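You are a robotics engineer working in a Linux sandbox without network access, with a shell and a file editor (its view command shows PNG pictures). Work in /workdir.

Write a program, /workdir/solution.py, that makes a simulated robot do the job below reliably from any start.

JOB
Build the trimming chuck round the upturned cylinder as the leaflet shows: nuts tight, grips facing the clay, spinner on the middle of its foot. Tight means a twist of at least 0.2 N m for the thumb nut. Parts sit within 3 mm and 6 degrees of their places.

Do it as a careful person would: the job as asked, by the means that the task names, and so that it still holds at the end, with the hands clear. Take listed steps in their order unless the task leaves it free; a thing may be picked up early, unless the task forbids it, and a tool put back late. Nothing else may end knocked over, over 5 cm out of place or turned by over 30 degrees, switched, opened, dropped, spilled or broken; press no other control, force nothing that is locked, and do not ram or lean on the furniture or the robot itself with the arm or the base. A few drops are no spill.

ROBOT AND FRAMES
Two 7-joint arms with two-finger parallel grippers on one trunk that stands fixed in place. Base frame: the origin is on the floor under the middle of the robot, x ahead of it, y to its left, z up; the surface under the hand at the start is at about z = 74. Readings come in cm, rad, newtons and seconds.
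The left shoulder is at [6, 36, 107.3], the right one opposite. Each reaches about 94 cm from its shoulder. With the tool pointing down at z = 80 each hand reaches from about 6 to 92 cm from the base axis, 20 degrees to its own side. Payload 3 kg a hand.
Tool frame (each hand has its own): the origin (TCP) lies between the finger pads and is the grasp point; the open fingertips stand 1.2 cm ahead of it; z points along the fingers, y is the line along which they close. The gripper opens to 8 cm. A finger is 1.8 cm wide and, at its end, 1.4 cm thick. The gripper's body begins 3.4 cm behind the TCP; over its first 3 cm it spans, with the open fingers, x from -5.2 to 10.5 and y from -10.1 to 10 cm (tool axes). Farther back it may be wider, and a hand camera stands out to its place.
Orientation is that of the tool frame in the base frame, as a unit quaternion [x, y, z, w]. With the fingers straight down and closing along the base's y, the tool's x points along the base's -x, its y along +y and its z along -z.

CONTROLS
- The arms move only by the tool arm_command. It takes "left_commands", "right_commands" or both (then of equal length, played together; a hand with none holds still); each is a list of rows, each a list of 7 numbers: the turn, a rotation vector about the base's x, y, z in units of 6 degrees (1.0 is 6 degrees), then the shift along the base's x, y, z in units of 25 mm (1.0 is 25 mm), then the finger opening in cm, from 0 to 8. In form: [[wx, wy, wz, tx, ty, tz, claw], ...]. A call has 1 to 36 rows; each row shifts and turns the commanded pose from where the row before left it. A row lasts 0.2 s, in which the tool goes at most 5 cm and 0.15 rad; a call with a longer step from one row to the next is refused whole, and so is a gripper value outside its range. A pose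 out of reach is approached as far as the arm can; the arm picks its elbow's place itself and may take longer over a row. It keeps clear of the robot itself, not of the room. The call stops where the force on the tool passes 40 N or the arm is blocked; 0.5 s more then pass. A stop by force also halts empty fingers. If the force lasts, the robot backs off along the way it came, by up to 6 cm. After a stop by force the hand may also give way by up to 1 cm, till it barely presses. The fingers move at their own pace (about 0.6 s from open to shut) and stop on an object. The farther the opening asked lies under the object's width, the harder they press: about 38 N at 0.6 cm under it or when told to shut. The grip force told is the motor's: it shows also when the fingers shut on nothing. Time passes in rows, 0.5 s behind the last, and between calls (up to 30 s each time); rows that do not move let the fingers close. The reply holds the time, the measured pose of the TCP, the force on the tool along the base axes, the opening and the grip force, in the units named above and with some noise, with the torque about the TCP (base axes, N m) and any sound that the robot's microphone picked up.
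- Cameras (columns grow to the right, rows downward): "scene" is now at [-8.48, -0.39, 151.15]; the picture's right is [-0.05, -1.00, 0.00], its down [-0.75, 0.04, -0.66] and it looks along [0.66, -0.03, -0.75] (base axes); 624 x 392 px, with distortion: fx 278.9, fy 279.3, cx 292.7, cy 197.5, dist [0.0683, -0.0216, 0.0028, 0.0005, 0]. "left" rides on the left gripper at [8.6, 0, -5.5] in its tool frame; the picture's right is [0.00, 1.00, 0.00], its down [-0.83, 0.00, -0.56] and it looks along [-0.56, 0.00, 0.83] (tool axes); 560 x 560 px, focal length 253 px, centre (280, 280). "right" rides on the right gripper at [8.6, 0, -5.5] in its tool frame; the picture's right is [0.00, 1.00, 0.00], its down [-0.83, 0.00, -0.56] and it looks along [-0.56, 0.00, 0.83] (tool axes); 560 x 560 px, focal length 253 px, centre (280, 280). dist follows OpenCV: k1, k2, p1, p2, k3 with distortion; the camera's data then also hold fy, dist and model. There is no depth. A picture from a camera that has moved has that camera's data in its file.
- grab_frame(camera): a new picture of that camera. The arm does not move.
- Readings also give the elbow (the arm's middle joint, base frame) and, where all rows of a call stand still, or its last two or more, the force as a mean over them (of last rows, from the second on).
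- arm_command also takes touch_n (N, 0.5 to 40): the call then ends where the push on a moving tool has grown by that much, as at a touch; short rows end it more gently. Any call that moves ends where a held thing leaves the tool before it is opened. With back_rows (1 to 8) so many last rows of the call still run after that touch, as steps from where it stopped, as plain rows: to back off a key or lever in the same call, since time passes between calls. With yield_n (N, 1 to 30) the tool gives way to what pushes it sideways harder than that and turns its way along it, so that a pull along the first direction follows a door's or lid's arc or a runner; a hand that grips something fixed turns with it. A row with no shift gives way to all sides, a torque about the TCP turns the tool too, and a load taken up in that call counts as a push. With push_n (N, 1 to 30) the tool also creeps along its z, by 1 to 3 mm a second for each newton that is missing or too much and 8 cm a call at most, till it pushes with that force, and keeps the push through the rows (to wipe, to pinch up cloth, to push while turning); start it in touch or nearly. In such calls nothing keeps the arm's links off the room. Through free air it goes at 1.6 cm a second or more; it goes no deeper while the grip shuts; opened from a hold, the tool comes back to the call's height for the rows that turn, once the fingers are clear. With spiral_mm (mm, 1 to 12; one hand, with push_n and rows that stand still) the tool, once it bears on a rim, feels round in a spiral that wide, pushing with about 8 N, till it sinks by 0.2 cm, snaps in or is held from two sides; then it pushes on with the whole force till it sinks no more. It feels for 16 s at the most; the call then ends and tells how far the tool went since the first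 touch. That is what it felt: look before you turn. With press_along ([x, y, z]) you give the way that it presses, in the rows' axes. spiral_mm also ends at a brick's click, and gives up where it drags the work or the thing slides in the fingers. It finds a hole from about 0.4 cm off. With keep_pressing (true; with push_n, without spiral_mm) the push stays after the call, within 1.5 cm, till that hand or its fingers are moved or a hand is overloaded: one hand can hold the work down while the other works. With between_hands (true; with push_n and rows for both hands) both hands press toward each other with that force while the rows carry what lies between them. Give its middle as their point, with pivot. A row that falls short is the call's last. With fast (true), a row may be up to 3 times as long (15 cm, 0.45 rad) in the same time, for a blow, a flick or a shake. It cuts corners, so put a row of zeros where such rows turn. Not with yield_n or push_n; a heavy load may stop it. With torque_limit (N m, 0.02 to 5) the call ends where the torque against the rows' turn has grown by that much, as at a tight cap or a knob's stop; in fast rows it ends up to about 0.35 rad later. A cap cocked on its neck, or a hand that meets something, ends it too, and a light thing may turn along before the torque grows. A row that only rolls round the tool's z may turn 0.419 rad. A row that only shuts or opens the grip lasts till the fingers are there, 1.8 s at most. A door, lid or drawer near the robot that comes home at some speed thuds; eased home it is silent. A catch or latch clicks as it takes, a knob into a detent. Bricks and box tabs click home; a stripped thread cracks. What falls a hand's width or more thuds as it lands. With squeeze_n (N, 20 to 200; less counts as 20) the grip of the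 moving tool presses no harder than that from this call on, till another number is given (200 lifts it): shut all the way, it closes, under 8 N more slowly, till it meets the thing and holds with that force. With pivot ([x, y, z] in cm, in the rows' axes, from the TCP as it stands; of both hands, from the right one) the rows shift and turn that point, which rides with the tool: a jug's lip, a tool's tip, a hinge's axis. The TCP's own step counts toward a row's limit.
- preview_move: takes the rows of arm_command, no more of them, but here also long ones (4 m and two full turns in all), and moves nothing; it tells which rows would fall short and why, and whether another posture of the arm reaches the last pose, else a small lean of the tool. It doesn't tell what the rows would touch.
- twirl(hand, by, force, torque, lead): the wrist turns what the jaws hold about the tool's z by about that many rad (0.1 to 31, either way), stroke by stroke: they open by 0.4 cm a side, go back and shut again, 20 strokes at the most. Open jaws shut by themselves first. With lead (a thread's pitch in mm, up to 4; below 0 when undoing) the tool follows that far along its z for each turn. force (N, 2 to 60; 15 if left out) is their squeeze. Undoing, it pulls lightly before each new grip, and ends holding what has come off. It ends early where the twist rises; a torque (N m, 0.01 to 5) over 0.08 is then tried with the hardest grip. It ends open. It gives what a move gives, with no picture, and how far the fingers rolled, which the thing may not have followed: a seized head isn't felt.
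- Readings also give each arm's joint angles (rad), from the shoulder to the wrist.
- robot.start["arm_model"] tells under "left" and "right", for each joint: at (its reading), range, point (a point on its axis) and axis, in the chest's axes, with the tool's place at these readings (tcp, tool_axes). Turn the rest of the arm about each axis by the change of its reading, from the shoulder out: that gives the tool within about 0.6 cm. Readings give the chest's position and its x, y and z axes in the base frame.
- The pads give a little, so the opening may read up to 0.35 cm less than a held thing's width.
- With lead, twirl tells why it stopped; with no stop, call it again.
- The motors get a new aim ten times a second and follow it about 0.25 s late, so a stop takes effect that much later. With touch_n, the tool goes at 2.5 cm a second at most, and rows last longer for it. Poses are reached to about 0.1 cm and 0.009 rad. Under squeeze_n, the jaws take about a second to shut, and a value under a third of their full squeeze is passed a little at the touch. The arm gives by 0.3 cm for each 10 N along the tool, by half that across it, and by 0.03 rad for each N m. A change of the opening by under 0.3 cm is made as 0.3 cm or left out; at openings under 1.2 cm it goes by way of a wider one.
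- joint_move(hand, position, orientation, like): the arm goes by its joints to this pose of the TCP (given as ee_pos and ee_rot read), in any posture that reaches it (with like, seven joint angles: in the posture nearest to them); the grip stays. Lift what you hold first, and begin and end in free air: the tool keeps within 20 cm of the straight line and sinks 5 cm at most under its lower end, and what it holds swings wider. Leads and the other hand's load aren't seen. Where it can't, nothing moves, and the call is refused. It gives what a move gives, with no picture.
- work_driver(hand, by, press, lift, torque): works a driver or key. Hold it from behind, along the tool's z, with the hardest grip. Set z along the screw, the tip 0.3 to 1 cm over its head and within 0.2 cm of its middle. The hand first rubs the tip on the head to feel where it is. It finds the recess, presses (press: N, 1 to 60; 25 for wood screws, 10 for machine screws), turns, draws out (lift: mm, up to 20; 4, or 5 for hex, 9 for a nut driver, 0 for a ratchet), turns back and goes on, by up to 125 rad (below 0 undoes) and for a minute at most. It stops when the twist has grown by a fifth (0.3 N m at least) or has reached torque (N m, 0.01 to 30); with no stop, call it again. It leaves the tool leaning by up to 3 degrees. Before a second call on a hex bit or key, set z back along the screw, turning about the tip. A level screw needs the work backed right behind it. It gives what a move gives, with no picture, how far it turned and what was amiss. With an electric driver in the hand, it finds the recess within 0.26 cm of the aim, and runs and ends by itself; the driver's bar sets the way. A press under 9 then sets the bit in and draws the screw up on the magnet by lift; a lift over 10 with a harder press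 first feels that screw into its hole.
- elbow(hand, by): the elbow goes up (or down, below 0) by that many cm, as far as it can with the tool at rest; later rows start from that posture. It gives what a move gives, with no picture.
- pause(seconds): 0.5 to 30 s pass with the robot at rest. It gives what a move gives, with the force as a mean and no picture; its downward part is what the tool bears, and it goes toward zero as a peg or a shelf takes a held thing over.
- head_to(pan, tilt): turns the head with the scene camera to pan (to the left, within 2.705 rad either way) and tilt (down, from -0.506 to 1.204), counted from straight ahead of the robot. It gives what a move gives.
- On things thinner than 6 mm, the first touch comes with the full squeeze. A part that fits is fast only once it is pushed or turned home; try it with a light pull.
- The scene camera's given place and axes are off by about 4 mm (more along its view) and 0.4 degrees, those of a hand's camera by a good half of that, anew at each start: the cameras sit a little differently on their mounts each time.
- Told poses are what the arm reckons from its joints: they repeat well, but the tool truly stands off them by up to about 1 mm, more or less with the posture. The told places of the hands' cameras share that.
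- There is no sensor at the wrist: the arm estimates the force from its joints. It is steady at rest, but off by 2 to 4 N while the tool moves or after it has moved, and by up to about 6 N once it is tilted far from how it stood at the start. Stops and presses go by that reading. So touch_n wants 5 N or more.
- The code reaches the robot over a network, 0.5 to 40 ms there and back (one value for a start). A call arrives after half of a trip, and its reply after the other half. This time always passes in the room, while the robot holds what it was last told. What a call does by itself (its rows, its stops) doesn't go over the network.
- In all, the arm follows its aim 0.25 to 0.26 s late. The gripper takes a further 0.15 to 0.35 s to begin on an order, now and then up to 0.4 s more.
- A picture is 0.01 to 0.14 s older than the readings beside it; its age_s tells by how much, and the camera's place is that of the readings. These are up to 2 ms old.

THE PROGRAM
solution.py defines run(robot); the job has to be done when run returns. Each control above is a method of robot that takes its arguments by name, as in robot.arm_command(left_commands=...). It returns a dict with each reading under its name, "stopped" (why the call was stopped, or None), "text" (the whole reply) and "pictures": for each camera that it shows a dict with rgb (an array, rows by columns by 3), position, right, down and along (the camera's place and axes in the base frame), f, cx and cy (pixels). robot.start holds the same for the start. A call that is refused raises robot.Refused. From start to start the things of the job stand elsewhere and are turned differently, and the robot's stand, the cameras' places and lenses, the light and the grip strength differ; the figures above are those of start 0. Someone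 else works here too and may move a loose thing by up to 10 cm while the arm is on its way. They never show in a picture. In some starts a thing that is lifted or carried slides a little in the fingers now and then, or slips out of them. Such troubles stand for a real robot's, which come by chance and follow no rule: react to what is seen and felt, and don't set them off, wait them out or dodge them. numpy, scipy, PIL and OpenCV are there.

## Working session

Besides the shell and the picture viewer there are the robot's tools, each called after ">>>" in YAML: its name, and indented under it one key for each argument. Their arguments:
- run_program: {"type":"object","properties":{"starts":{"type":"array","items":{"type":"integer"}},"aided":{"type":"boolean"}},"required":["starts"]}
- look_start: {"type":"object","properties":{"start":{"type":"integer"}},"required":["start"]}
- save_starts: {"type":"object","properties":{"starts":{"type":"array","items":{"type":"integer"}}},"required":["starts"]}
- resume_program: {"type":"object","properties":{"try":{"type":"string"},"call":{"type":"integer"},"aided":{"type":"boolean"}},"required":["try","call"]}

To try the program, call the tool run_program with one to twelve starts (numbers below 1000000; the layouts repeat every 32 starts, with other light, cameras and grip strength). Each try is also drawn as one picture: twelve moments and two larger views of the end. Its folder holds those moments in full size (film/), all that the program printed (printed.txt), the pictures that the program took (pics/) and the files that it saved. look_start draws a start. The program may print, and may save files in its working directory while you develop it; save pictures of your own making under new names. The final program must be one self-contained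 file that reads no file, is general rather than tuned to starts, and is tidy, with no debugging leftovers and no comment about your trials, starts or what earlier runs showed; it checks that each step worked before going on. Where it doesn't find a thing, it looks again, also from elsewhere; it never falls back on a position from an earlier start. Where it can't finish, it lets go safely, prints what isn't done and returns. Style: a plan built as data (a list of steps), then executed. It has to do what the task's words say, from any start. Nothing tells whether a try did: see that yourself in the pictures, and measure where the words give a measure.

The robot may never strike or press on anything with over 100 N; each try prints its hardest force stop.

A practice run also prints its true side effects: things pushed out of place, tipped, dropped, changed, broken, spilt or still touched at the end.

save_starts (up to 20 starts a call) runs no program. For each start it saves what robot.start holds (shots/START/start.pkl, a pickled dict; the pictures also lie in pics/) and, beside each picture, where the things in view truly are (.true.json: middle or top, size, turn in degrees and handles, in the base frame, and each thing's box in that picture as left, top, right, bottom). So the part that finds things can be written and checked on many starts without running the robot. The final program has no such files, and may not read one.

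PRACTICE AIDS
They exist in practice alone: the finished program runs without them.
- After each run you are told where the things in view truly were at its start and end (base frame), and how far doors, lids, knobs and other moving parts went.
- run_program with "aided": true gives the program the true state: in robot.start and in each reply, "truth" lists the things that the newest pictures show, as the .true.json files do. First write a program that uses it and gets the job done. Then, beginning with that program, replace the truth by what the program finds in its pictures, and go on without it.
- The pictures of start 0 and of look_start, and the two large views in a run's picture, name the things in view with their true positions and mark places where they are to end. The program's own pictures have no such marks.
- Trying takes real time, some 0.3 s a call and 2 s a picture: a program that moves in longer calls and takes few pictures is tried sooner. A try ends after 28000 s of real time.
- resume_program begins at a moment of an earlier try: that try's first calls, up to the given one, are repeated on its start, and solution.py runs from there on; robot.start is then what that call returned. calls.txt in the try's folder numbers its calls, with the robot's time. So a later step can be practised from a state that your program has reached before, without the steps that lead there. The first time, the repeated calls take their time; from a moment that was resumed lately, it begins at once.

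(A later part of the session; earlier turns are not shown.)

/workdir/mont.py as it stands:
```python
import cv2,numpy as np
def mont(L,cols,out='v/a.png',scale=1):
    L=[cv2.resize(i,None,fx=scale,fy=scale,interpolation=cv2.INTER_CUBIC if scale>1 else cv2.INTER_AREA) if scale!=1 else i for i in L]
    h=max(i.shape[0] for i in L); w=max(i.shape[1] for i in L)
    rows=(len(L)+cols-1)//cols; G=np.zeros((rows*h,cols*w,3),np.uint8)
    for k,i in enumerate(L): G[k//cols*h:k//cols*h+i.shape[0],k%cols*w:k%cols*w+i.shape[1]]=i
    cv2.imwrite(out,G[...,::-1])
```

```bash
cd /workdir; cat src/50_arm.py src/60_planner.py src/70_plan.py
```

```text
# ------------------------------------------------------------------------------- the arms

def lean(T):
    return np.degrees(np.arccos(np.clip(-T[..., 2, 2], -1, 1)))


def backed(T, by):
    return shifted(T, -by * T[..., :3, 2])


def raised(T, by):
    return shifted(T, by * Z)


def skin_of(solids, step):
    return np.vstack([solid.surface(step)[:, :3] for solid in solids])


BODY_SKIN = np.vstack([skin_of(BODY[:1], 1.5), skin_of(BODY[1:], 0.6)])
FINGER_SKIN = skin_of(FINGER, 0.4)

# spare is the reach that is left, roll counts from the middle of the last joint's range, bend lies
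# between the tool and the line from the shoulder, and swivel tips the plane of the two from upright.
Posture = namedtuple('Posture', 'wrist spare roll bend swivel')


class Arm:
    """One arm with its gripper and camera."""

    def __init__(self, robot, name):
        self.robot, self.name = robot, name
        self.side = 1 if name == 'left' else -1
        self.shoulder = np.array([6, 36 * self.side, 107.3])
        self.camera, self.bias = Camera(), np.zeros(3)
        self.opening, self.load, self.load_width = 8, None, 0

    def read(self, reply):
        self.tool = pose(Rotation.from_quat(reply[self.name + '_ee_rot']).as_matrix(),
                         reply[self.name + '_ee_pos'] + self.bias)
        self.width = reply[self.name + '_gripper_width']
        self.force, self.torque = (np.array(reply[self.name + key]) for key in ('_wrist_force', '_ft_torque'))

    def look(self):
        view = View(self.robot.grab_frame(camera=self.name)['pictures'][self.name], self.camera, self.width)
        self.bias = self.bias + view.tool[:3, 3] - self.tool[:3, 3]
        self.tool = view.tool
        return view

    def posture(self, T):
        """How the arm stands in some tool poses."""
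        along = T[..., :3, 2]
        flange = T[..., :3, 3] - 20.7 * along
        line = unit(flange - self.shoulder)
        out = unit(line - along * dot(line, along)[..., None])
        aside = unit(np.cross(Z, line))
        wrist = flange - 8.8 * out
        roll = np.degrees(np.arctan2(dot(out, T[..., :3, 1]), dot(out, T[..., :3, 0])))
        return Posture(wrist, 71.9 - norm(wrist - self.shoulder), wrap(roll + 180 + 45 * self.side),
                       angle(line, along), np.degrees(np.arctan2(dot(along, aside), dot(along, np.cross(aside, line)))))

    def strain(self, T):
        """A cost for coming near the arm's limits; infinite beyond them."""
        _, spare, roll, bend, swivel = self.posture(T)
        cost = ramp(spare, 2.5, 0.2) + 0.6 * ramp(np.abs(roll), 100, 155) + ramp(bend, 50, 22) + (swivel / 40) ** 2
        return np.where((spare > 0.2) & (np.abs(roll) < 155) & (bend > 22) & (np.abs(swivel) < 60), cost, np.inf)

    def hand(self, tools, opening):
        """Balls (x, y, z, radius) that cover the hand, the wrist and the load in some tool poses."""
        finger = FINGER_SKIN + opening / 2 * Y
        groups = [(finger, 0), (finger * [-1, -1, 1], 0), (BODY_SKIN, 0.15)]
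        if self.load is not None:
            groups.append((apply(self.load.T, self.load.kind.shape.skin), 0))
        return np.vstack([np.c_[self.posture(np.array(tools)).wrist, np.full(len(tools), 6)]] + [
            np.c_[apply(T, points), np.full(len(points), radius)] for T in tools for points, radius in groups])

    def glide(self, A, B, step=4.0, degrees=7.0):
        """Poses from A to B, one for each row, that turn the way round which the wrist allows."""
        def split(T):
            tip = align(-Z, T[:3, 2])
            return rotvec(tip), bearing(-(tip.T @ T[:3, 0])), self.posture(T).roll + bearing(T[:3, 3] - self.shoulder)

        (tip_a, yaw_a, wound_a), (tip_b, yaw_b, wound_b) = split(A), split(B)
        swing = wound_b - wound_a + wrap(yaw_b - yaw_a - wound_b + wound_a)
        count = int(max(apart(A, B)[0] / step, np.hypot(swing, norm(tip_b - tip_a)) / degrees)) + 1
        share = np.arange(1, count + 1) / count
        R = spin(tip_a + np.outer(share, tip_b - tip_a)) @ turn(Z, yaw_a + share * swing) @ DOWN
        return list(pose(R, A[:3, 3] + np.outer(share, B[:3, 3] - A[:3, 3])))

    def play(self, poses, **options):
        """Go through the poses, one a row.  Returns why the arm stopped early, or None."""
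        poses = [self.tool] + list(poses)
        rows = [[*rotvec(B[:3, :3] @ A[:3, :3].T) / 6, *(B[:3, 3] - A[:3, 3]) / 2.5, self.opening]
                for A, B in zip(poses, poses[1:] + poses[-1:])]
        for k in range(0, len(rows), 36):
            reply = self.robot.arm_command(**{self.name + '_commands': np.array(rows[k:k + 36]).tolist()}, **options)
            self.read(reply)
            if reply['stopped']:
                return reply['stopped']
        return None

    def follow(self, poses, **options):
        """Go through the poses in free air."""
        stopped = self.play(poses, **options)
        if stopped or not close(self.tool, poses[-1], 1.5, 6):
            raise Trouble(f'the {self.name} arm did not get there: {stopped or "it fell short"}')

    def go(self, T, step=2.0, **options):
        self.follow(self.glide(self.tool, T, step), **options)

    def settle(self, T):
        """Take out what is left of a miss."""
        for _ in range(2):
            if not close(self.tool, T, 0.025, 0.3):
                self.go(T, 0.5)

    def feel(self, T, newtons, step=0.2):
        """Go toward a pose till the hand meets something."""
        return self.play(self.glide(self.tool, T, step), touch_n=newtons)

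    def set_fingers(self, opening, **options):
        self.opening = float(np.clip(opening, 0, 8))
        self.play([self.tool] * 3, **options)

# ------------------------------------------------------------------- choosing grasps and ways

# A Move takes a part with the tool at pick and lets it go with the tool at place: on its seat
# if it is final, else on a free spot of the table.  held is the part's pose in the tool frame.
Move = namedtuple('Move', 'cost part arm pick opening width held place final')
Holds = namedtuple('Holds', 'tool held width opening exact cost')
PITCHES = span(56, 8)
NUT_OPENING = 3.5


def holds_on(part):
    """All the ways to close the fingers on a part.  A part that is taken askew turns into line with them."""
    kind, rows = part.kind, []
    for jaw, T, sign in itertools.product(kind.jaws, part.T @ kind.turns, (1, -1)):
        axis = sign * T[:3, :3] @ jaw.axis
        if abs(axis[2]) > 0.55:
            continue
        lines = [axis] + [unit(axis * [1, 1, 0])] * int(abs(axis[2]) > 0.15)
        if len(kind.turns) < 24:
            lines += [turn(Z, twist) @ lines[-1] for twist in (-30, -20, -10, 10, 20, 30) if abs(twist) * len(kind.turns) < 181]
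        pitch, depth, play = lattice(PITCHES, jaw.depths, (0.9, 0.45)).T
        rise = 1.2 * np.cos(np.radians(pitch)) + 0.9 * np.abs(np.sin(np.radians(pitch))) - depth
        for line, (rank, centre) in itertools.product(lines, enumerate(apply(T, jaw.centres))):
            up, askew = unit(Z - line * line[2]), angle(axis, line)
            tool = pose(np.c_[np.cross(up, line), line, -up] @ turn(Y, pitch), centre + np.outer(rise, up))
            lined_up = pose(align(axis, line), centre) @ shifted(part.T, -centre)
            cost = (lean(tool) / 22) ** 2 + 1.5 * (jaw.depths[0] - depth) + 0.9 - play + 0.2 * rank + askew / 8
            rows.append(np.c_[tool.reshape(-1, 16), (inverse(tool) @ lined_up).reshape(-1, 16), 0 * cost + jaw.width,
                              np.minimum(jaw.width + 2 * play + askew / 15, 8), 0 * cost + (jaw.exact and askew < 1), cost])
    rows = np.vstack(rows)
    rows = rows[np.unique((rows[:, np.r_[:16, 32:34]] * 50).round(), axis=0, return_index=True)[1]]
    return Holds(rows[:, :16].reshape(-1, 4, 4), rows[:, 16:32].reshape(-1, 4, 4), *rows[:, 32:].T)


def cheapest(costs, surcharge, tries=2500):
    """The index and sum of the least cost plus surcharge, which is dear to compute; (None, inf) if none."""
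    best, least = None, np.inf
    for flat in np.argsort(costs, axis=None)[:tries]:
        index = np.unravel_index(flat, costs.shape)
        if costs[index] + (0 if best is None else 0.3) >= least:
            break
        total = costs[index] + surcharge(*index)
        if total < least:
            best, least = index, total
    return best, least


class Planner:
    """Chooses poses and ways that the arms can reach and that keep them clear of everything."""

    def __init__(self, world, arms):
        self.world, self.arms = world, arms
        self.shunned = []

    def crowding(self, arm, tools, opening, solids):
        """A cost for how near the hand comes to the solids in these poses; infinite if too near."""
        if not np.isfinite(arm.strain(np.array(tools))).all():
            return np.inf
        balls, cost = arm.hand(tools, opening), 0.0
        balls = balls[np.argsort(balls[:, 2] - balls[:, 3])]
        bottoms = balls[:, 2] - balls[:, 3]
        for solid in solids:
            low = balls[:np.searchsorted(bottoms, solid.corners[:, 2].max() + solid.berth[1])]
            low = low[norm(low[:, :3] - solid.centre) < solid.radius + solid.berth[1] + low[:, 3]]
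            if len(low):
                distance = (solid.distance(low[:, :3]) - low[:, 3]).min()
                if distance < solid.berth[0]:
                    return np.inf
                cost += 1.5 * ramp(distance, *solid.berth[::-1]) ** 2
        return cost

    def effort(self, arm, tools):
        """A cost for taking up tool poses: strain, the way there, and bad luck with them before."""
        distance, degrees = apart(tools, arm.tool)
        return (arm.strain(tools) + 0.4 * ramp(distance, 0, 60) + 0.4 * ramp(degrees, 0, 180)
                + sum(1.5 * close(tools, T, 1.5, 25) for T in self.shunned))

    def pick_checker(self, arm, holds):
        solids = self.world.obstacles()

        @functools.cache
        def check(k):
            tool = holds.tool[k]
            return self.crowding(arm, [tool, backed(tool, 2), backed(tool, 5), raised(tool, 2)], holds.opening[k], solids)
        return check

    def placing(self, arm, part, held, tool, width):
        """The crowding where a part is set down from above and let go."""
        solids = self.world.obstacles(part) + [
            solid.at(tool @ held) for solid in part.kind.shape.solids]
        return self.crowding(arm, [raised(tool, h) for h in (0, 1.5, 4)], width + 0.8, solids)

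    def mounting(self, part, seat):
        """The best move that takes a part straight to a seat, or None."""
        holds, moves = holds_on(part), []
        goals = raised(self.world.plate @ seat, part.kind.gap) @ part.kind.turns
        places = goals @ inverse(holds.held)[:, None]
        for arm in self.arms:
            picking, known = self.pick_checker(arm, holds), {}

            def surcharge(k, j):
                key = (places[k, j] * 20).round().astype(int).tobytes()
                if key not in known and picking(k) < np.inf:
                    known[key] = self.placing(arm, part, holds.held[k], places[k, j], holds.width[k])
                return picking(k) + known.get(key, np.inf)

            costs = (np.where(holds.exact, holds.cost, np.inf) + self.effort(arm, holds.tool))[:, None] + (
                self.effort(arm, places) + (lean(places) / 12) ** 2)
            index, cost = cheapest(costs, surcharge, 20000)
            if index:
                k = index[0]
                moves.append(Move(cost, part, arm, holds.tool[k], holds.opening[k], holds.width[k], holds.held[k],
                                  places[index], True))
        return min(moves, key=first, default=None)

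    def free_spots(self, part):
        """The clearest spots on the table before the plate, where both arms reach."""
        spots = lattice(np.arange(40, 54, 2), np.arange(-16, 28, 2), [TABLE + 0.5])
        room = np.min([solid.distance(spots) for solid in self.world.obstacles(part) if solid is not TABLE_TOP], 0)
        values = np.minimum(room, 11) - 0.1 * np.abs(spots[:, 1] - 4) + 10
        return [spot - 0.5 * Z for spot in itertools.islice(peaks(np.where(room > 4, values, 0), spots, 8, 0), 3)]

    def release_costs(self, kind, held):
        """For each hold and each pitch of the tool: what it costs to let the part go like that."""
        pitches = span(60, 3)
        ups = (DOWN @ turn(Y, pitches))[:, 2] @ held[..., :3, :3]
        tilts = np.degrees(np.arccos(np.clip([(ups @ twins.T).max(-1) for twins in kind.ups], -1, 1)))
        turns_left = np.array([angle(rest[2], Z) / 90 for rest in kind.rests])[tilts.argmin(0)]
        tilt = tilts.min(0)
        cost = 20 * turns_left + 2 * (tilt / kind.settle) ** 2 + (pitches / 30) ** 2
        return pitches, np.where(tilt < kind.settle, cost, np.inf), turns_left

    def setting_down(self, arm, part, held, width):
        """The best tool pose to set a held part down on the table, as (cost, pose)."""
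        pitches, costs, _ = self.release_costs(part.kind, held)
        spots = self.free_spots(part)
        choices = lattice(range(len(pitches)), range(0, 360, 30), range(len(spots)), (0.05, 0.4, 0.8))
        pitch, spot, drop = choices[:, 0].astype(int), choices[:, 2].astype(int), choices[:, 3]
        if not spots:
            return np.inf, None
        R = turn(Z, choices[:, 1]) @ DOWN @ turn(Y, pitches[pitch]) @ held[:3, :3]
        height = -(R[:, 2] @ part.kind.shape.corners.T).min(1)
        tools = pose(R, np.array(spots)[spot] + np.outer(height + drop, Z)) @ inverse(held)
        costs = costs[pitch] + self.effort(arm, tools) + 0.3 * spot + 3 * drop
        index, cost = cheapest(costs, lambda k: self.placing(arm, part, held, tools[k], width), 400)
        return cost, index and tools[index]

    def staging(self, part):
        """The best move that takes a part to a free spot, as near upright as one move can, or None."""
        holds, moves = holds_on(part), []
        least = self.release_costs(part.kind, holds.held)[1].min(1)
        for arm in self.arms:
            picking, known, places = self.pick_checker(arm, holds), {}, {}

            def surcharge(k):
                if picking(k) == np.inf:
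                    return np.inf
                key = (inverse(holds.held[k])[2] * 20).round().astype(int).tobytes()
                if key not in known:
                    known[key] = self.setting_down(arm, part, holds.held[k], holds.width[k])[0]
                return picking(k) + max(known[key] - least[k] - 1, 0)

            index, cost = cheapest(holds.cost + least + self.effort(arm, holds.tool), surcharge)
            if index:
                k = index[0]
                moves.append(Move(cost + 5 - 0.8 * least[k], part, arm, holds.tool[k], holds.opening[k], holds.width[k], holds.held[k],
                                  None, False))
        return min(moves, key=first, default=None)

    def next_move(self, parts, seat, detours):
        """The best move for one of the parts.  Detours by the table grow dearer as they add up."""
        direct = min(filter(None, (self.mounting(part, seat) for part in parts)), key=first, default=None)
        if direct and direct.cost < 6:
            return direct
        moves = [move._replace(cost=move.cost + (4 * detours if move.part.kind.lying(move.part.T)[0] == 0 else 0))
                 for move in map(self.staging, parts) if move]
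        return min(moves + [direct] * bool(direct), key=first, default=None)

    def lookout(self, arm, point, distance, without=(), avoid=()):
        """A tool pose, unlike those to avoid, from which the camera sees a point, as (cost, pose)."""
        axis = np.cross(unit((point - arm.shoulder) * [1, 1, 0]), Z)
        yaw, tip, back = lattice(range(0, 360, 20), (0, 15, 30, 45), (0, 4, 9)).T
        tools = backed(pose(turn(axis, tip) @ turn(Z, yaw) @ DOWN, point), distance + back[:, None])
        costs = (self.effort(arm, tools) + (tip / 22) ** 2 + 0.15 * back
                 + sum(4 * ramp(apart(tools, T)[1], 75, 20) for T in avoid))
        screens, solids, around = self.world.screens(*without), self.world.obstacles(), point + circle(1.2, 0.3, 8)

        def surcharge(k):
            eye = (tools[k] @ CAMERA_MOUNT)[:3, 3]
            hidden = np.any([solid.hides(eye, around) for solid in screens], 0).mean()
            return 5 * hidden + 2 * self.crowding(arm, [tools[k], raised(tools[k], 2)], 8, solids)

        index, cost = cheapest(costs, surcharge)
        return cost, index and tools[index]

    def route(self, arm, goal):
        """Poses, one for each row, that take the tool to a goal clear of everything."""
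        start, solids = arm.tool, self.world.obstacles()
        opening = arm.width if arm.load else max(arm.width, arm.opening)
        hang = 1.2 if arm.load is None else arm.load.kind.shape.radius + norm(arm.load.T[:3, 3])

        def over(T, height, farthest=200):
            return pose(T[:3, :3], [min(T[0, 3], farthest), T[1, 3], max(T[2, 3], height)])

        ways = [[]] * int(close(start, goal, 7, 45))
        for height, farthest in itertools.product(np.array([0, 4, 9]) + 86 + hang, (200, 70, 55)):
            ways.append([over(start, height), over(start, height, farthest), over(goal, height, farthest), over(goal, height)])
        ways += [[over(backed(start, 8), 90 + hang, farthest), over(backed(goal, 8), 90 + hang, farthest)] for farthest in (200, 55)]
        best, least = None, np.inf
        for rank, via in enumerate(ways):
            if 0.3 * rank >= least:
                break
            poses = [start]
            for T in via + [goal]:
                if not close(poses[-1], T, 0.01, 0.1):
                    poses += arm.glide(poses[-1], T)
            inner = [T for T in poses[1:-1] if not close(T, start, 1, 3)]
            cost = 0.3 * rank + (self.crowding(arm, inner, opening, solids) if inner else 0)
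            if cost < least:
                best, least = poses[1:] or [goal], cost
        if best is None:
            raise Trouble(f'no clear way for the {arm.name} arm')
        return best

    def strokes(self, nut):
        """The best way to turn a nut in a pose, as (cost, arm, tool poses 12 degrees apart), or None."""
        solids, options = self.world.obstacles(), [(np.inf, None, None)]
        for pitch, arm in itertools.product(sorted(span(32, 4), key=abs), self.arms):
            if (pitch / 12) ** 2 > min(options, key=first)[0]:
                break
            tools = nut @ pose(turn(Z, -12.0 * np.arange(30)) @ DOWN @ turn(Y, pitch), 0.95 * Z)
            costs = arm.strain(tools) + [self.crowding(arm, [T, raised(T, 3)], NUT_OPENING, solids) for T in tools]
            for start, steps in itertools.product(range(0, 30, 3), (3, 6, 9, 12, 15)):
                arc = np.arange(start, start + steps + 1) % 30
                options.append((costs[arc].max() + (pitch / 12) ** 2 + 15 / steps + self.effort(arm, tools[start]),
                                arm, tools[arc]))
        best = min(options, key=first)
        return best if best[1] else None

# ------------------------------------------------------------------------------- the plan

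Step = namedtuple('Step', 'action kind seat')


def seat_at(way, radius, height):
    """A part's place in the plate's frame."""
    return pose(turn(Z, way)) @ pose(p=(radius, 0, height))


NUT_TRAVEL = 0.6
PLAN = [
    *(Step('mount', 'slider', seat_at(way, 7.4, 0.9)) for way in WAYS),
    *(step for way in WAYS for step in (Step('mount', 'nut', seat_at(way, STUD_RADIUS, 2.54 + NUT_TRAVEL)),
                                        Step('tighten', 'nut', seat_at(way, STUD_RADIUS, 2.54)))),
    Step('mount', 'cushion', seat_at(0, 0, 0.5)),
    *(Step('mount', 'rod', seat_at(way, 5.4, 3.0)) for way in WAYS),
    Step('mount', 'cylinder', seat_at(0, 0, 5.25)),
    *(Step('mount', 'grip', seat_at(way, 4.7, 5.6)) for way in WAYS),
    Step('mount', 'spinner', seat_at(0, 0, 10.17)),
]
```

```bash
cd /workdir; cat src/80_job.py src/90_dev.py; cat runs/013_start6/log.txt; cat runs/013_start15/log.txt
```

```text
# ------------------------------------------------------------------------------- the work

SURVEY = {'left': [(46, 22, 102), (72, 22, 100), (72, 45, 100), (48, 48, 102)],
          'right': [(46, -5, 102), (70, -8, 100), (72, -35, 100), (46, -35, 102)]}
PARKING = {'left': pose(DOWN, (37, 42, 105)), 'right': pose(DOWN, (37, -36, 105))}
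TIGHT = 0.35


class Job:
    """Carries out the steps of the plan, checking each and recovering from mishaps."""

    def __init__(self, robot):
        self.robot, self.world = robot, World()
        self.arms = [Arm(robot, 'right'), Arm(robot, 'left')]
        self.planner = Planner(self.world, self.arms)
        self.rest()

    def rest(self):
        reply = self.robot.pause(seconds=0.5)
        for arm in self.arms:
            arm.read(reply)

    def travel(self, arm, goal):
        """Take an arm to a pose, with the other arm out of its way."""
        for other in self.arms:
            if other is not arm:
                self.park(other)
        arm.follow(self.planner.route(arm, goal))

    def park(self, arm):
        if not close(arm.tool, PARKING[arm.name], 2, 10):
            arm.follow(self.planner.route(arm, PARKING[arm.name]))

    def look_at(self, point, distance, without=(), avoid=(), arms=None):
        """Take a picture of a point from a free place.  Returns the arm and its view."""
        cost, tool, arm = min(((*self.planner.lookout(arm, point, distance, without, avoid), arm)
                               for arm in arms or self.arms), key=first)
        if tool is None:
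            raise Trouble('there is no place to look from')
        arm.opening = 8
        self.travel(arm, tool)
        return arm, arm.look()

    # ---- finding things

    def survey(self):
        """Look over the table, calibrate both cameras on the plate, and find all parts."""
        world, views = self.world, []
        for arm in self.arms:
            arm.go(PARKING[arm.name], 4)
        for arm in self.arms:
            for point in SURVEY[arm.name]:
                arm.go(pose(DOWN, point), 4)
                views.append(arm.look())
            arm.go(PARKING[arm.name], 4)
        world.find_fixtures(views)
        for arm in self.arms:
            near = []
            for _ in range(4):
                near.append(self.look_at(world.plate[:3, 3], 14, avoid=[view.tool for view in near], arms=[arm])[1])
            world.set_plate(calibrate(arm.camera, fit(PLATE, world.plate, near, world.clutter(), LEVEL), near))
            views += near
            note('mount', arm.name, arm.camera.mount[:3, 3], rotvec(arm.camera.mount[:3, :3]), T=world.plate)
        world.parts = [Part(KINDS['rod'], slot) for slot in world.slots]
        for name in ('cylinder', 'slider', 'grip', 'cushion', 'spinner', 'nut'):
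            world.search(KINDS[name], views)
        note('survey', len(world.parts))

    def seek(self, kind, near):
        """Look for the missing parts of a kind: around a point first, then all over the table."""
        middle, views = self.world.plate[:3, 3], []
        everywhere = lattice((44, 66, 88), middle[1] + span(48, 16), [TABLE])
        around = near * [1, 1, 0] + circle(10, TABLE, 4, phase=45)
        for points in ([near], around, *np.array_split(everywhere[np.argsort(norm(everywhere - near))], 3)):
            for point in points:
                point = point * [1, 1, 0] + (self.world.ground(point[None])[0] + 1) * Z
                if min(solid.distance(point) for solid in self.world.walls + self.world.furniture[-1:]) > 1:
                    with contextlib.suppress(Trouble):
                        views.append(self.look_at(point, 20, avoid=[view.tool for view in views[-1:]])[1])
            if views and not self.world.search(kind, views):
                return
        if not self.world.loose(kind):
            raise Hopeless(f'no {kind.name} can be found')

    def find_plate_again(self):
        views, middle = [], self.world.plate[:3, 3]
        for _ in range(2):
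            views.append(self.look_at(middle, 22, avoid=[view.tool for view in views])[1])
        self.world.find_plate(middle, views)

    def check_on(self, part, views):
        """Measure a loose part anew; if it is gone, look for it and start the step afresh."""
        if not self.world.follow(part, views):
            self.world.parts.remove(part)
            self.lost = part
            raise Trouble(f'the {part.kind.name} is not where it was')

    # ---- handling parts

    def take(self, part, choose):
        """Look at a part, grasp it as choose() says, and lift it.  Returns the move."""
        arm, view = self.look_at(part.middle, 9, [part])
        views = {arm: [view]}
        self.check_on(part, [view])
        for _ in range(4):
            move = choose()
            if move is None:
                raise Trouble(f'the {part.kind.name} cannot be taken')
            arm, before = move.arm, part.T
            note('move', part.kind.name, arm.name, move.final, round(move.cost, 1), 'lean', round(lean(move.pick)),
                 move.final and round(lean(move.place)), 'open', move.opening)
            arm.opening = max(move.opening, 6)
            self.travel(arm, backed(move.pick, 5))
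            views.setdefault(arm, []).append(arm.look())
            self.check_on(part, views[arm][-2:])
            if close(before, part.T, 0.25, 4):
                break
        pick = part.T @ inverse(before) @ move.pick
        self.planner.shunned.append(pick)
        arm.opening = move.opening
        arm.go(backed(pick, 4))
        arm.settle(backed(pick, 4))
        if arm.feel(pick, 8, 0.5):
            raise Trouble(f'the fingers met something by the {part.kind.name}')
        arm.settle(pick)
        arm.set_fingers(0, squeeze_n=part.kind.squeeze)
        note('gripped', round(arm.width, 2), arm.force)
        if not -0.6 < arm.width - move.width < 0.35:
            raise Trouble(f'the fingers did not close on the {part.kind.name} as they should')
        self.planner.shunned.pop()
        self.world.parts.remove(part)
        self.lost, arm.load, arm.load_width = part, Part(part.kind, move.held), arm.width
        arm.go(raised(arm.tool, 4.5), 1)
        return move

    def measure_load(self, arm, view):
        """Find how the load sits in the fingers."""
        load, axes = arm.load, view.tool[:3, :3]
        shape, expected = load.kind.shape, view.tool @ load.T
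        T = fit(shape, expected, [view], (), (0.5, 0.05, 0.5, 1, 10, 1), axes, 0.5)
        snug = fit(shape, expected, [view], (), (0.3, 0.05, 0.04, 0.5, 0.7, 0.5), axes, 0.3)
        good, fair = (match(shape, guess, [view]) or -1 for guess in (T, snug))
        if fair > good - 0.08:
            good, T = fair, snug
        note('load', round(good, 2), round(fair, 2), (T[:3, 3] - expected[:3, 3]) @ axes, rotvec(T[:3, :3] @ expected[:3, :3].T) @ axes, T=T)
        if good < load.kind.clear - 0.15:
            raise Trouble(f'the {load.kind.name} sits badly in the fingers')
        load.T = inverse(view.tool) @ T

    def let_go(self, arm, rise):
        """Open the fingers a little and leave upward.  Returns the part, loose where it was let go."""
        part = Part(arm.load.kind, arm.tool @ arm.load.T)
        self.world.parts.append(part)
        arm.load = self.lost = None
        arm.set_fingers(arm.width + 0.9)
        arm.go(raised(arm.tool, rise), 1)
        return part

    def set_down(self, arm):
        """Put the load on a free spot of the table."""
        kind = arm.load.kind
        place = self.planner.setting_down(arm, arm.load, arm.load.T, arm.width)[1]
        if place is None:
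            raise Hopeless(f'there is no place to put the {kind.name} down')
        note('set down', round(lean(place)), place[:3, 3])
        self.travel(arm, raised(place, 4))
        arm.settle(raised(place, 4))
        arm.feel(raised(place, -0.1), 6, 0.3)
        part = self.let_go(arm, 5)
        R = align(kind.lying(part.T)[1], Z) @ part.T[:3, :3]
        part.T = pose(R, [*part.T[:2, 3], TABLE + kind.height(R)])

    def insert(self, arm, move, seat):
        """Bring the load over its seat, measure both, and lower it by touch till it is home."""
        kind, world = arm.load.kind, self.world
        seat = seat @ kind.turns[apart(world.plate @ seat @ kind.turns, move.place @ move.held)[1].argmin()]
        aside = 0.4 * (kind.shape is GRIP) * (world.plate @ seat)[:3, 0]
        self.travel(arm, shifted(move.place, (kind.travel + 3) * Z + aside))
        for attempt in range(3):
            view = arm.look()
            self.measure_load(arm, view)
            world.refit_plate([view], world.clutter() + kind.shape.at(view.tool @ arm.load.T))
            place = self.aim(kind, seat, view) @ inverse(arm.load.T)
            if self.planner.placing(arm, arm.load, arm.load.T, raised(place, kind.gap + 0.3), arm.width) == np.inf:
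                raise Trouble(f'the {kind.name} has shifted too far in the fingers')
            above = raised(place, kind.travel + 0.4)
            if aside.any():
                arm.go(shifted(above, aside), 0.7)
            arm.go(above, 0.7)
            arm.settle(above)
            end = raised(place, kind.gap or -0.25)
            arm.feel(end, 6)
            note('touch', round(arm.tool[2, 3] - place[2, 3], 2), arm.force, (arm.tool - place)[:2, 3])
            if kind.push > 6:
                arm.feel(raised(place, -1), kind.push, 0.1)
                note('push', round(arm.tool[2, 3] - place[2, 3], 2), arm.force)
            if attempt and arm.tool[2, 3] - place[2, 3] > kind.gap + 0.25 < kind.travel:
                arm.play([arm.tool], push_n=max(kind.push, 8), spiral_mm=2, press_along=[0, 0, -1])
                arm.feel(shifted(arm.tool, (end - arm.tool)[2, 3] * Z), 6)
                note('spiral', round(arm.tool[2, 3] - place[2, 3], 2), arm.force, (arm.tool - place)[:2, 3])
            if arm.tool[2, 3] - place[2, 3] < kind.gap + 0.25:
                arm.play([raised(arm.tool, 0.025 * max(abs(arm.force[2]) - 3, 0))])
                return
            arm.go(raised(place, kind.travel + 3), 1)
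        raise Trouble(f'the {kind.name} does not go in')

    def aim(self, kind, seat, view):
        """Where a part has to go; the spinner follows the cylinder as it stands."""
        goal = self.world.plate @ seat
        if kind.shape is SPINNER:
            cylinder = next(part for part in self.world.parts if part.kind.shape is CYLINDER)
            goal[:2, 3] = cylinder.middle[:2]
        return goal

    def is_home(self, part, seat, views):
        """Whether the views show a part on its seat.  If so, it counts as mounted."""
        kind, screens = part.kind, self.world.screens(part)
        goal = kind.twin(self.world.plate @ seat, part.T)
        T = fit(kind.shape, goal, views, screens, (0.3, 0.3, 0.05, 1, 1, 10), slack=0.3)
        good = match(kind.shape, T, views, screens) or -1
        note('home', kind.name, round(good, 2), (T - goal)[:3, 3], rotvec(T[:3, :3] @ goal[:3, :3].T), T=T)
        home = good > kind.clear and close(T, goal, 0.2, 4 if len(kind.turns) < 10 else 20)
        part.T, part.seat = T, inverse(self.world.plate) @ T if home else None
        return home

    def clear_way(self, works, keep, near):
        """Move aside a loose part that stands in the way of something."""
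        for part in sorted(self.world.loose(), key=lambda part: min(norm(part.middle - point) for point in near))[:7]:
            if part not in keep:
                self.world.parts.remove(part)
                helps = works()
                self.world.parts.append(part)
                if helps and self.planner.staging(part):
                    return self.set_down(self.take(part, lambda: self.planner.staging(part)).arm)
        raise Trouble('the way is blocked')

    # ---- the steps

    def mount(self, kind, seat, attempt):
        """One attempt to put a part of a kind on its seat.  Returns whether it is there."""
        world, planner = self.world, self.planner
        if not world.loose(kind):
            self.seek(kind, world.plate[:3, 3])
        strays = [part for part in world.loose() if norm((part.T - world.plate)[:2, 3]) < PLATE_RADIUS]
        for part in strays:
            if part.kind is not kind:
                return self.set_down(self.take(part, lambda: planner.staging(part)).arm)
        parts = strays or world.loose(kind)
        move = planner.next_move(parts, seat, attempt)
        if move is None:
            for part in parts:
                self.check_on(part, [self.look_at(part.middle, 9, [part])[1]])
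            move = planner.next_move(parts, seat, attempt)
        if move is None or not move.final and attempt > 2 and not planner.mounting(move.part, seat):
            return self.clear_way(lambda: planner.next_move(parts, seat, 9), parts, [part.middle for part in parts])
        part = move.part
        move = self.take(part, lambda: planner.next_move([part], seat, attempt))
        if not move.final:
            return self.set_down(move.arm)
        self.insert(move.arm, move, seat)
        part = self.let_go(move.arm, kind.travel + 3 + 2 * (kind.shape is CYLINDER))
        move.arm.set_fingers(6)
        views = [move.arm.look()]
        world.refit_plate(views, world.clutter())
        if not self.is_home(part, seat, views):
            views.append(self.look_at(part.middle, 9, [part], [views[0].tool], [move.arm])[1])
            world.refit_plate(views, world.clutter())
            if not self.is_home(part, seat, views):
                self.check_on(part, views)
        return part.seat is not None

    def tighten(self, kind, seat, attempt):
        """One attempt to screw a nut down, stroke by stroke.  Returns whether it is tight."""
        world = self.world
        nut = min((part for part in world.parts if part.kind is kind), key=lambda part: apart(part.T, world.plate @ seat)[0])

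        def seated():
            return pose(turn(Z, bearing(nut.T[:, 0])), (world.plate @ seat)[:3, 3])

        def slack(view):
            """How far the nut has yet to go down."""
            world.refit_plate([view], world.clutter())
            screens = world.screens(nut)
            good, T = best_fit(NUT, [(R, seated()[:3, 3] + np.outer(np.arange(0, 0.8, 0.1), Z)) for R in kind.orientations[0]],
                               [view], screens, (0.02, 0.02, 0.5, 0.5, 0.5, 15), 0.2, 3)
            note('slack', round(good, 2), (T - seated())[:3, 3], T=T)
            if good < kind.clear:
                raise Trouble('the nut is not seen on its stud')
            nut.T = kind.twin(T, nut.T)
            nut.seat = inverse(world.plate) @ nut.T
            return (nut.T - seated())[2, 3]

        way = self.planner.strokes(seated())
        if way is None:
            return self.clear_way(lambda: self.planner.strokes(seated()), [], [nut.middle])
        (_, arm, tools), before = way, seated()
        arm.opening = 6
        self.travel(arm, raised(tools[0], 4))
        left = slack(arm.look())
        tools = pose(p=seated()[:3, 3]) @ pose(turn(Z, wrap(bearing(seated()[:, 0]) - bearing(before[:, 0]), 36))) @ pose(p=-before[:3, 3]) @ tools
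        sweep = 12 * (len(tools) - 1)
        note('strokes', arm.name, round(lean(tools[0])), sweep)
        arm.opening = NUT_OPENING
        arm.go(raised(tools[0], 2))
        arm.settle(raised(tools[0], 2))
        if arm.feel(tools[0], 8, 0.5):
            raise Trouble('the fingers met something by the nut')
        axis, twist = seated()[:3, 3], 0

        def turned(degrees):
            return raised(pose(turn(Z, -degrees), axis) @ shifted(tools[0], -axis), -degrees / 3600)

        for stroke in range(int((left / 0.1 + 1.5) * 360 / sweep) + 1):
            arm.settle(tools[0])
            arm.set_fingers(0, squeeze_n=20)
            if not 2 < arm.width < 2.8:
                raise Trouble('the fingers missed the nut')
            idle, w0, f0 = arm.torque[2], arm.width, arm.force
            stopped = arm.play([turned(a) for a in np.linspace(0, sweep, sweep // 8 + 2)[1:]], torque_limit=TIGHT)
            done = apart(arm.tool, tools[0])[1]
            note('stroke', stroke, round(done), w0, arm.width, idle, arm.torque, f0, arm.force, stopped)
            twist = abs(arm.torque[2] - idle) if stopped else 0
            arm.set_fingers(NUT_OPENING)
            if stopped:
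                break
            arm.follow([turned(a) for a in np.linspace(sweep, 0, sweep // 8 + 2)[1:]])
        arm.go(raised(arm.tool, 4), 1)
        arm.set_fingers(6)
        return slack(arm.look()) < 0.12 and stopped

    def recover(self, trouble):
        """Get the hands free and the picture of the table right again after a mishap."""
        self.rest()
        for arm in self.arms:
            if arm.load and arm.width < arm.load_width - 0.5:
                self.lost.T, arm.load = arm.tool @ arm.load.T, None
            if not arm.load and arm.opening == 0:
                arm.set_fingers(arm.width + 1)
            if arm.tool[2, 3] < 90:
                arm.play(arm.glide(arm.tool, raised(backed(arm.tool, 1), 5), 1))
            if arm.load:
                self.set_down(arm)
        if isinstance(trouble, Moved):
            self.find_plate_again()
        if self.lost:
            self.seek(self.lost.kind, self.lost.middle)
            self.lost = None

    def carry_out(self, step):
        """Attempt a step till it is done."""
        action, trouble = getattr(self, step.action), None
        self.planner.shunned, self.lost = [], None
        for attempt in range(14):
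            try:
                if trouble:
                    self.recover(trouble)
                trouble = None
                if action(KINDS[step.kind], step.seat, attempt):
                    return
            except (Trouble, self.robot.Refused) as error:
                print(f'{step.action} {step.kind}: {error}')
                trouble = error
        raise Hopeless('too many attempts')

    def withdraw(self):
        """Let go of anything held and park both hands."""
        for _ in range(3):
            with contextlib.suppress(Trouble, Hopeless, self.robot.Refused):
                self.lost = None
                if any(arm.load or arm.opening == 0 for arm in self.arms):
                    self.recover(None)
                for arm in self.arms:
                    self.park(arm)
                return


def run(robot):
    job, steps = Job(robot), list(PLAN)
    try:
        job.survey()
        while steps:
            job.carry_out(steps[0])
            steps.pop(0)
    except (Trouble, Hopeless) as error:
        print(f'Stopped: {error}.  Not done: ' + ', '.join(f'{step.action} {step.kind}' for step in steps))
    job.withdraw()

# ---- development only
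import pickle, time, traceback, sys
np.set_printoptions(precision=2, suppress=True, linewidth=200)
_LOG = open('log.txt', 'w'); _STATE = {'truth': [], 't': 0, 'calls': 0, 'pics': 0, 't0': time.time()}
def note(*words, T=None):
    extra = ''
    if T is not None and _STATE['truth']:
        t = min(_STATE['truth'], key=lambda t: norm(T[:3, 3] - t['centre']))
        extra = f"| true {t['name'].split()[-1]} err {T[:3, 3] - t['centre']} yaw {bearing(T[:, 0]):.0f}/{t['yaw']} tilt {angle(T[:3, 2], Z):.0f}/{t['tilt']}"
    elif T is not None:
        extra = f"| at {T[:3, 3]} yaw {bearing(T[:, 0]):.0f} tilt {angle(T[:3, 2], Z):.0f}"
    print(f"[{_STATE['t']:.0f}s c{_STATE['calls']} p{_STATE['pics']}]", *[np.round(w, 2) if isinstance(w, float) else w for w in words], extra, file=_LOG, flush=True)
class _Spy:
    def __init__(self, robot): self._r = robot; self.Refused = robot.Refused; self.start = robot.start
    def __getattr__(self, name):
        def call(**kw):
            _STATE['calls'] += 1
            r = getattr(self._r, name)(**kw)
            _STATE['t'] = r.get('t', _STATE['t'])
            if name == 'grab_frame':
                _STATE['pics'] += 1; _STATE['truth'] = r.get('truth') or []
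                h = kw['camera']; pickle.dump(dict(n=_STATE['pics'], cam=h, pic=r['pictures'][h], truth=r.get('truth'), width=_STATE.get(h)), _PICS); _PICS.flush()
            for h in ('left', 'right'):
                if h + '_gripper_width' in r: _STATE[h] = r[h + '_gripper_width']
                if h + '_elbow' in r: _STATE['elbow'] = min(_STATE.get('elbow', 0), r[h + '_elbow'][1])
            if r.get('stopped') and 'as much as was asked' not in r['stopped']: note('STOP', r['stopped'])
            return r
        return call
_PICS = open('pics.pkl', 'wb')
_run, _carry, _print = run, Job.carry_out, print
def _carry_out(self, step):
    note('=====', step.action, step.kind, round(bearing(step.seat[:, 0])))
    pickle.dump(dict(world=self.world, mounts=[(a.camera, a.bias) for a in self.arms]), open(f"state{_STATE['calls']}.pkl", 'wb')) if False else None
    _carry(self, step)
Job.carry_out = _carry_out
def print(*a, **k):
    _print(*a, **k)
    if 'file' not in k: note('!!!', *a)
def run(robot):
    try: _run(_Spy(robot))
    except Exception: print(traceback.format_exc()[-1200:])
    print(f"t {_STATE['t']:.0f} calls {_STATE['calls']} pics {_STATE['pics']} real {time.time() - _STATE['t0']:.0f} cpu {time.process_time():.0f} elbow {_STATE['elbow']}")
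[43s c29 p12] mount right [-0.11  0.04  0.06] [ 0.25 -0.12  0.  ] | true plate err [ 0.03  0.   -0.49] yaw 2/-88.0 tilt 0/0
[68s c38 p16] mount left [-0.24  0.07  0.44] [0.02 0.   0.14] | true plate err [-0.01  0.   -0.5 ] yaw 2/-88.0 tilt 0/0
[68s c38 p16] survey 15 
[68s c38 p16] ===== mount slider 0 
[87s c40 p17] follow slider 0.63 0.06 0.44 | true slider err [ 0.03 -0.02 -0.18] yaw 0/0.0 tilt 0/0
[87s c40 p17] move slider left True 1.3 lean 0 0 open 4.4 
[90s c42 p18] follow slider 0.58 0.09 0.11 | true slider err [ 0.   -0.06 -0.11] yaw 0/0.0 tilt 0/0
[101s c49 p18] gripped 2.57 [-0.3 -2.8 -0.3] 
[106s c52 p19] load 0.76 0.35 [-0.11 -0.01  0.25] [-0.    0.55 -0.07] | true slider err [ 0.11 -0.06 -0.16] yaw 2/2.0 tilt 1/1
[106s c52 p19] plate 0.81 0.05 0.32 
[106s c52 p19] !!! mount slider: the slider has shifted too far in the fingers 
[109s c54 p19] !!! Stopped: there is no place to put the slider down.  Not done: mount slider, mount slider, mount slider, mount nut, tighten nut 
[118s c57 p19] !!! t 118 calls 57 pics 19 real 156 cpu 30 elbow -37.29 
[49s c29 p12] mount right [-0.08  0.23  0.25] [-0.02  0.06  0.13] | true plate err [-0.07  0.03 -0.4 ] yaw -2/-92.0 tilt 1/0
[71s c38 p16] mount left [-0.08 -0.13  0.08] [ 0.18 -0.12 -0.08] | true plate err [-0.01 -0.05 -0.34] yaw -2/-92.0 tilt 1/0
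[71s c38 p16] survey 15 
[71s c38 p16] ===== mount slider 0 
[90s c40 p17] follow slider 0.62 0.19 0.39 | true slider err [ 0.08  0.06 -0.13] yaw -0/0.0 tilt 1/0
[90s c40 p17] move slider left True 2.4 lean 8 8 open 4.4 
[92s c42 p18] follow slider 0.61 0.12 0.31 | true slider err [ 0.03  0.01 -0.03] yaw 0/0.0 tilt 1/0
[102s c49 p18] gripped 2.54 [-0.5 -0.4  0.3] 
[108s c52 p19] load 0.85 0.85 [-0.11  0.01 -0.02] [-0.18 -0.47  0.42] | true slider err [ 0.17  0.01 -0.01] yaw -3/-3.0 tilt 1/1
[108s c52 p19] plate 1.13 0.08 0.7 
[108s c52 p19] !!! mount slider: the slider has shifted too far in the fingers 
[111s c54 p19] !!! Stopped: there is no place to put the slider down.  Not done: mount slider, mount slider, mount slider, mount nut, tighten nut 
[119s c57 p19] !!! t 119 calls 57 pics 19 real 154 cpu 30 elbow -37.7 
```

```bash
cd /workdir; cat dev.py; cat t15.py
```

```text
import glob,pickle,json,time,sys,os
for f in sorted(glob.glob('/workdir/src/[0-8]*.py')): exec(compile(open(f).read(),f,'exec'))
from mont import mont
def note(*a,**k): pass
np.set_printoptions(precision=2,suppress=True,linewidth=200)
def load(path):
    L=pickle.load(open(path,'rb')); cams={'left':Camera(),'right':Camera()}
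    for l in L: l['view']=View(l['pic'],cams[l['cam']],l['read'][l['cam']+'_gripper_width'])
    return L,cams
def truth(L): return list({(t['name'],tuple(t['centre'])):t for l in L for t in l['truth']}.values())
def draw(view,items,centre=None,r=None,size=400,screens=(),meas=True):
    if centre is None: c=np.array([279.5,279.5]); r=280
    else:
        c,z=view.project(np.array(centre)); r=r*view.f/z
    k=size/(2*r); M=np.array([[k,0,size/2-k*c[0]],[0,k,size/2-k*c[1]]])
    im=cv2.warpAffine(view.rgb,M,(size,size),flags=cv2.INTER_CUBIC).clip(0,255).astype(np.uint8)
    for shape,T in items:
        e=trace(shape,T,view,screens)
        if len(e.points)==0: continue
        for p,o,s in zip(e.pixels,e.outline,e.sort):
            q=(M[:,:2]@p+M[:,2])*16; cv2.circle(im,(int(q[0]),int(q[1])),14,(0,255,0) if o else (255,0,255) if s>1 else (0,255,255),-1,cv2.LINE_AA,4)
    return im
def label(im,t): cv2.putText(im,t,(3,14),0,.45,(255,255,255),1,cv2.LINE_AA); return im
SH=dict(slider=SLIDER,nut=NUT,rod=ROD,grip=GRIP,spinner=SPINNER,cushion=CUSHION,cyl=CYLINDER)
def kind_of(n): return ([k for k in SH if k in n]+[None])[0]
def calibrated(f):
    L,cams=load(f); t=[t for t in truth(L) if 'plate' in t['name']][0]; P={}
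    for h in cams:
        V=[l['view'] for l in L if l['cam']==h and l['tag'] in('plate','stud')]
        if V: P[h]=calibrate(cams[h],pose(turn(Z,t['yaw']+90),t['centre'][:2]+[TABLE+PLATE_HEIGHT]),V)
    return L,cams,P
def truth_of(s):
    seen={}
    for c in ['scene','left','right']:
        for t in json.load(open(f'shots/{s}/pics/000_{c}.true.json'))['things']: seen[(t['name'],tuple(t['centre']))]=t
    return list(seen.values())
def fake_world(TR):
    w=World(); pl=[t for t in TR if 'plate' in t['name']][0]
    TR=list(TR)
    if sum('rod' in t['name'] for t in TR)<3:
        b=max([t for t in TR if 'board' in t['name']],key=lambda t:t['centre'][1]); r=[t for t in TR if 'rod' in t['name']][0]; TR.remove(r); B=pose(turn(Z,wrap(r['yaw'],90)),b['centre'][:2]+[74.9])
        TR+=[dict(r,centre=list((B@q)[:3,3])) for q in ROD_SLOTS]
    rods=sorted([np.array(t['centre']) for t in TR if 'rod' in t['name']],key=lambda p:p[1])
    yaw=bearing(rods[2]-rods[0])-90; B=pose(turn(Z,yaw),rods[1])@pose(p=(-10,0,-3))
    lx=min((66,71),key=lambda v:abs(v-B[0,3])); ly=B[1,3]-26.5
    w.boards=BOARD.at(B)+BOARD.at(pose(p=(lx,ly-26.5,74.9))); w.furniture=[s.at(B) for s in [RACK]+PEGS]+LEAFLET.at(pose(p=(lx+25.5,ly,74)))
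    w.walls=[box((lx+34.5,300),(-300,300),(0,300),berth=(1,3)),box((-100,300),(-300,ly-70),(0,300),berth=(1,4))]
    w.cloth=[Solid(circle(10,73,12)+[lx-1,ly+56,0],circle(7,79,12)+[lx-1,ly+56,0],berth=(-1.2,1))]
    w.set_plate(pose(turn(Z,pl['yaw']+90),pl['centre'][:2]+[TABLE+PLATE_HEIGHT]))
    for t in TR:
        k=[KINDS[n] for n in KINDS if n in t['name'] and 'board' not in t['name']]
        if not k: continue
        k=k[0]; c=np.array(t['centre']); R=turn(Z,t['yaw']+(18 if k.name=='nut' else 0))
        if t['tilt']>60: R=R@turn(X,90)
        elif t['tilt']:
            a=circle(k.shape.radius,0,48); h=w.ground(c+a); e=unit(np.cross((h-h.mean())@a,Z)); R=turn(e,t['tilt'])@R
        w.parts.append(Part(k,pose(R,c)))
    return w
exec(open('dev.py').read())
def simulate(w,tag):
    arms=[Arm(None,'left'),Arm(None,'right')]
    for a in arms: a.tool=pose(DOWN,(38,38*a.side,105)); a.width=8
    pl=Planner(w,arms); out=[]; t00=time.time()
    def goto(a,T):
        try: n=len(pl.route(a,T))
        except Trouble: out.append('NOROUTE')
        a.tool=T
    for st in PLAN:
        kind=KINDS[st.kind]; t0=time.time()
        if st.action=='tighten':
            r=pl.strokes(raised(last.T,-.6))
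            out.append('NOSTROKE' if r is None else f"~{r[1].name[0]}{lean(r[2][0]):.0f}/{12*(len(r[2])-1)}"); last.seat=st.seat; w.set_plate(w.plate); continue
        for n in range(4):
            loose=[p for p in w.parts if p.kind is kind and p.seat is None]
            m=pl.next_move(loose,st.seat,n)
            if m is None: out.append(f'FAIL {kind.name} {[p.T[:3,3] for p in loose]}'); p=loose[0]; p.seat=st.seat; w.set_plate(w.plate); last=p; break
            a,p=m.arm,m.part
            c,lk=pl.lookout(a,p.T[:3,3],9,(p,))
            if lk is None: out.append('NOLOOK')
            else: goto(a,lk)
            a.opening=a.width=m.opening
            goto(a,backed(m.pick,5)); a.tool=raised(m.pick,4)
            place=m.place if m.final else pl.setting_down(a,p,m.held,m.width)[1]
            w.parts.remove(p); a.load=Part(kind,m.held); a.width=m.width
            goto(a,raised(place,kind.travel+3)); a.load=None; w.parts.append(p)
            out.append(f"{kind.name[:3] if m.final else 'STAGE'}.{a.name[0]}{lean(m.pick):.0f}>{lean(place):.0f}({m.cost:.0f})"+(f'[{time.time()-t0:.0f}s]' if time.time()-t0>10 else ''))
            p.T=place@m.held
            if m.final: p.seat=inverse(w.plate)@raised(p.T,-kind.gap); w.set_plate(w.plate); last=p; break
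            R=align(kind.lying(p.T)[1],Z)@p.T[:3,:3]; p.T=pose(R,[*p.T[:2,3],74+kind.height(R)])
        else: out.append('LOOP'); p.seat=st.seat; w.set_plate(w.plate); last=p
    print(tag,f'{time.time()-t00:.0f}s',' '.join(out),flush=True)
if __name__=='__main__':
    for s in [int(a) for a in sys.argv[1:]]: simulate(fake_world(truth_of(s)),s)
```

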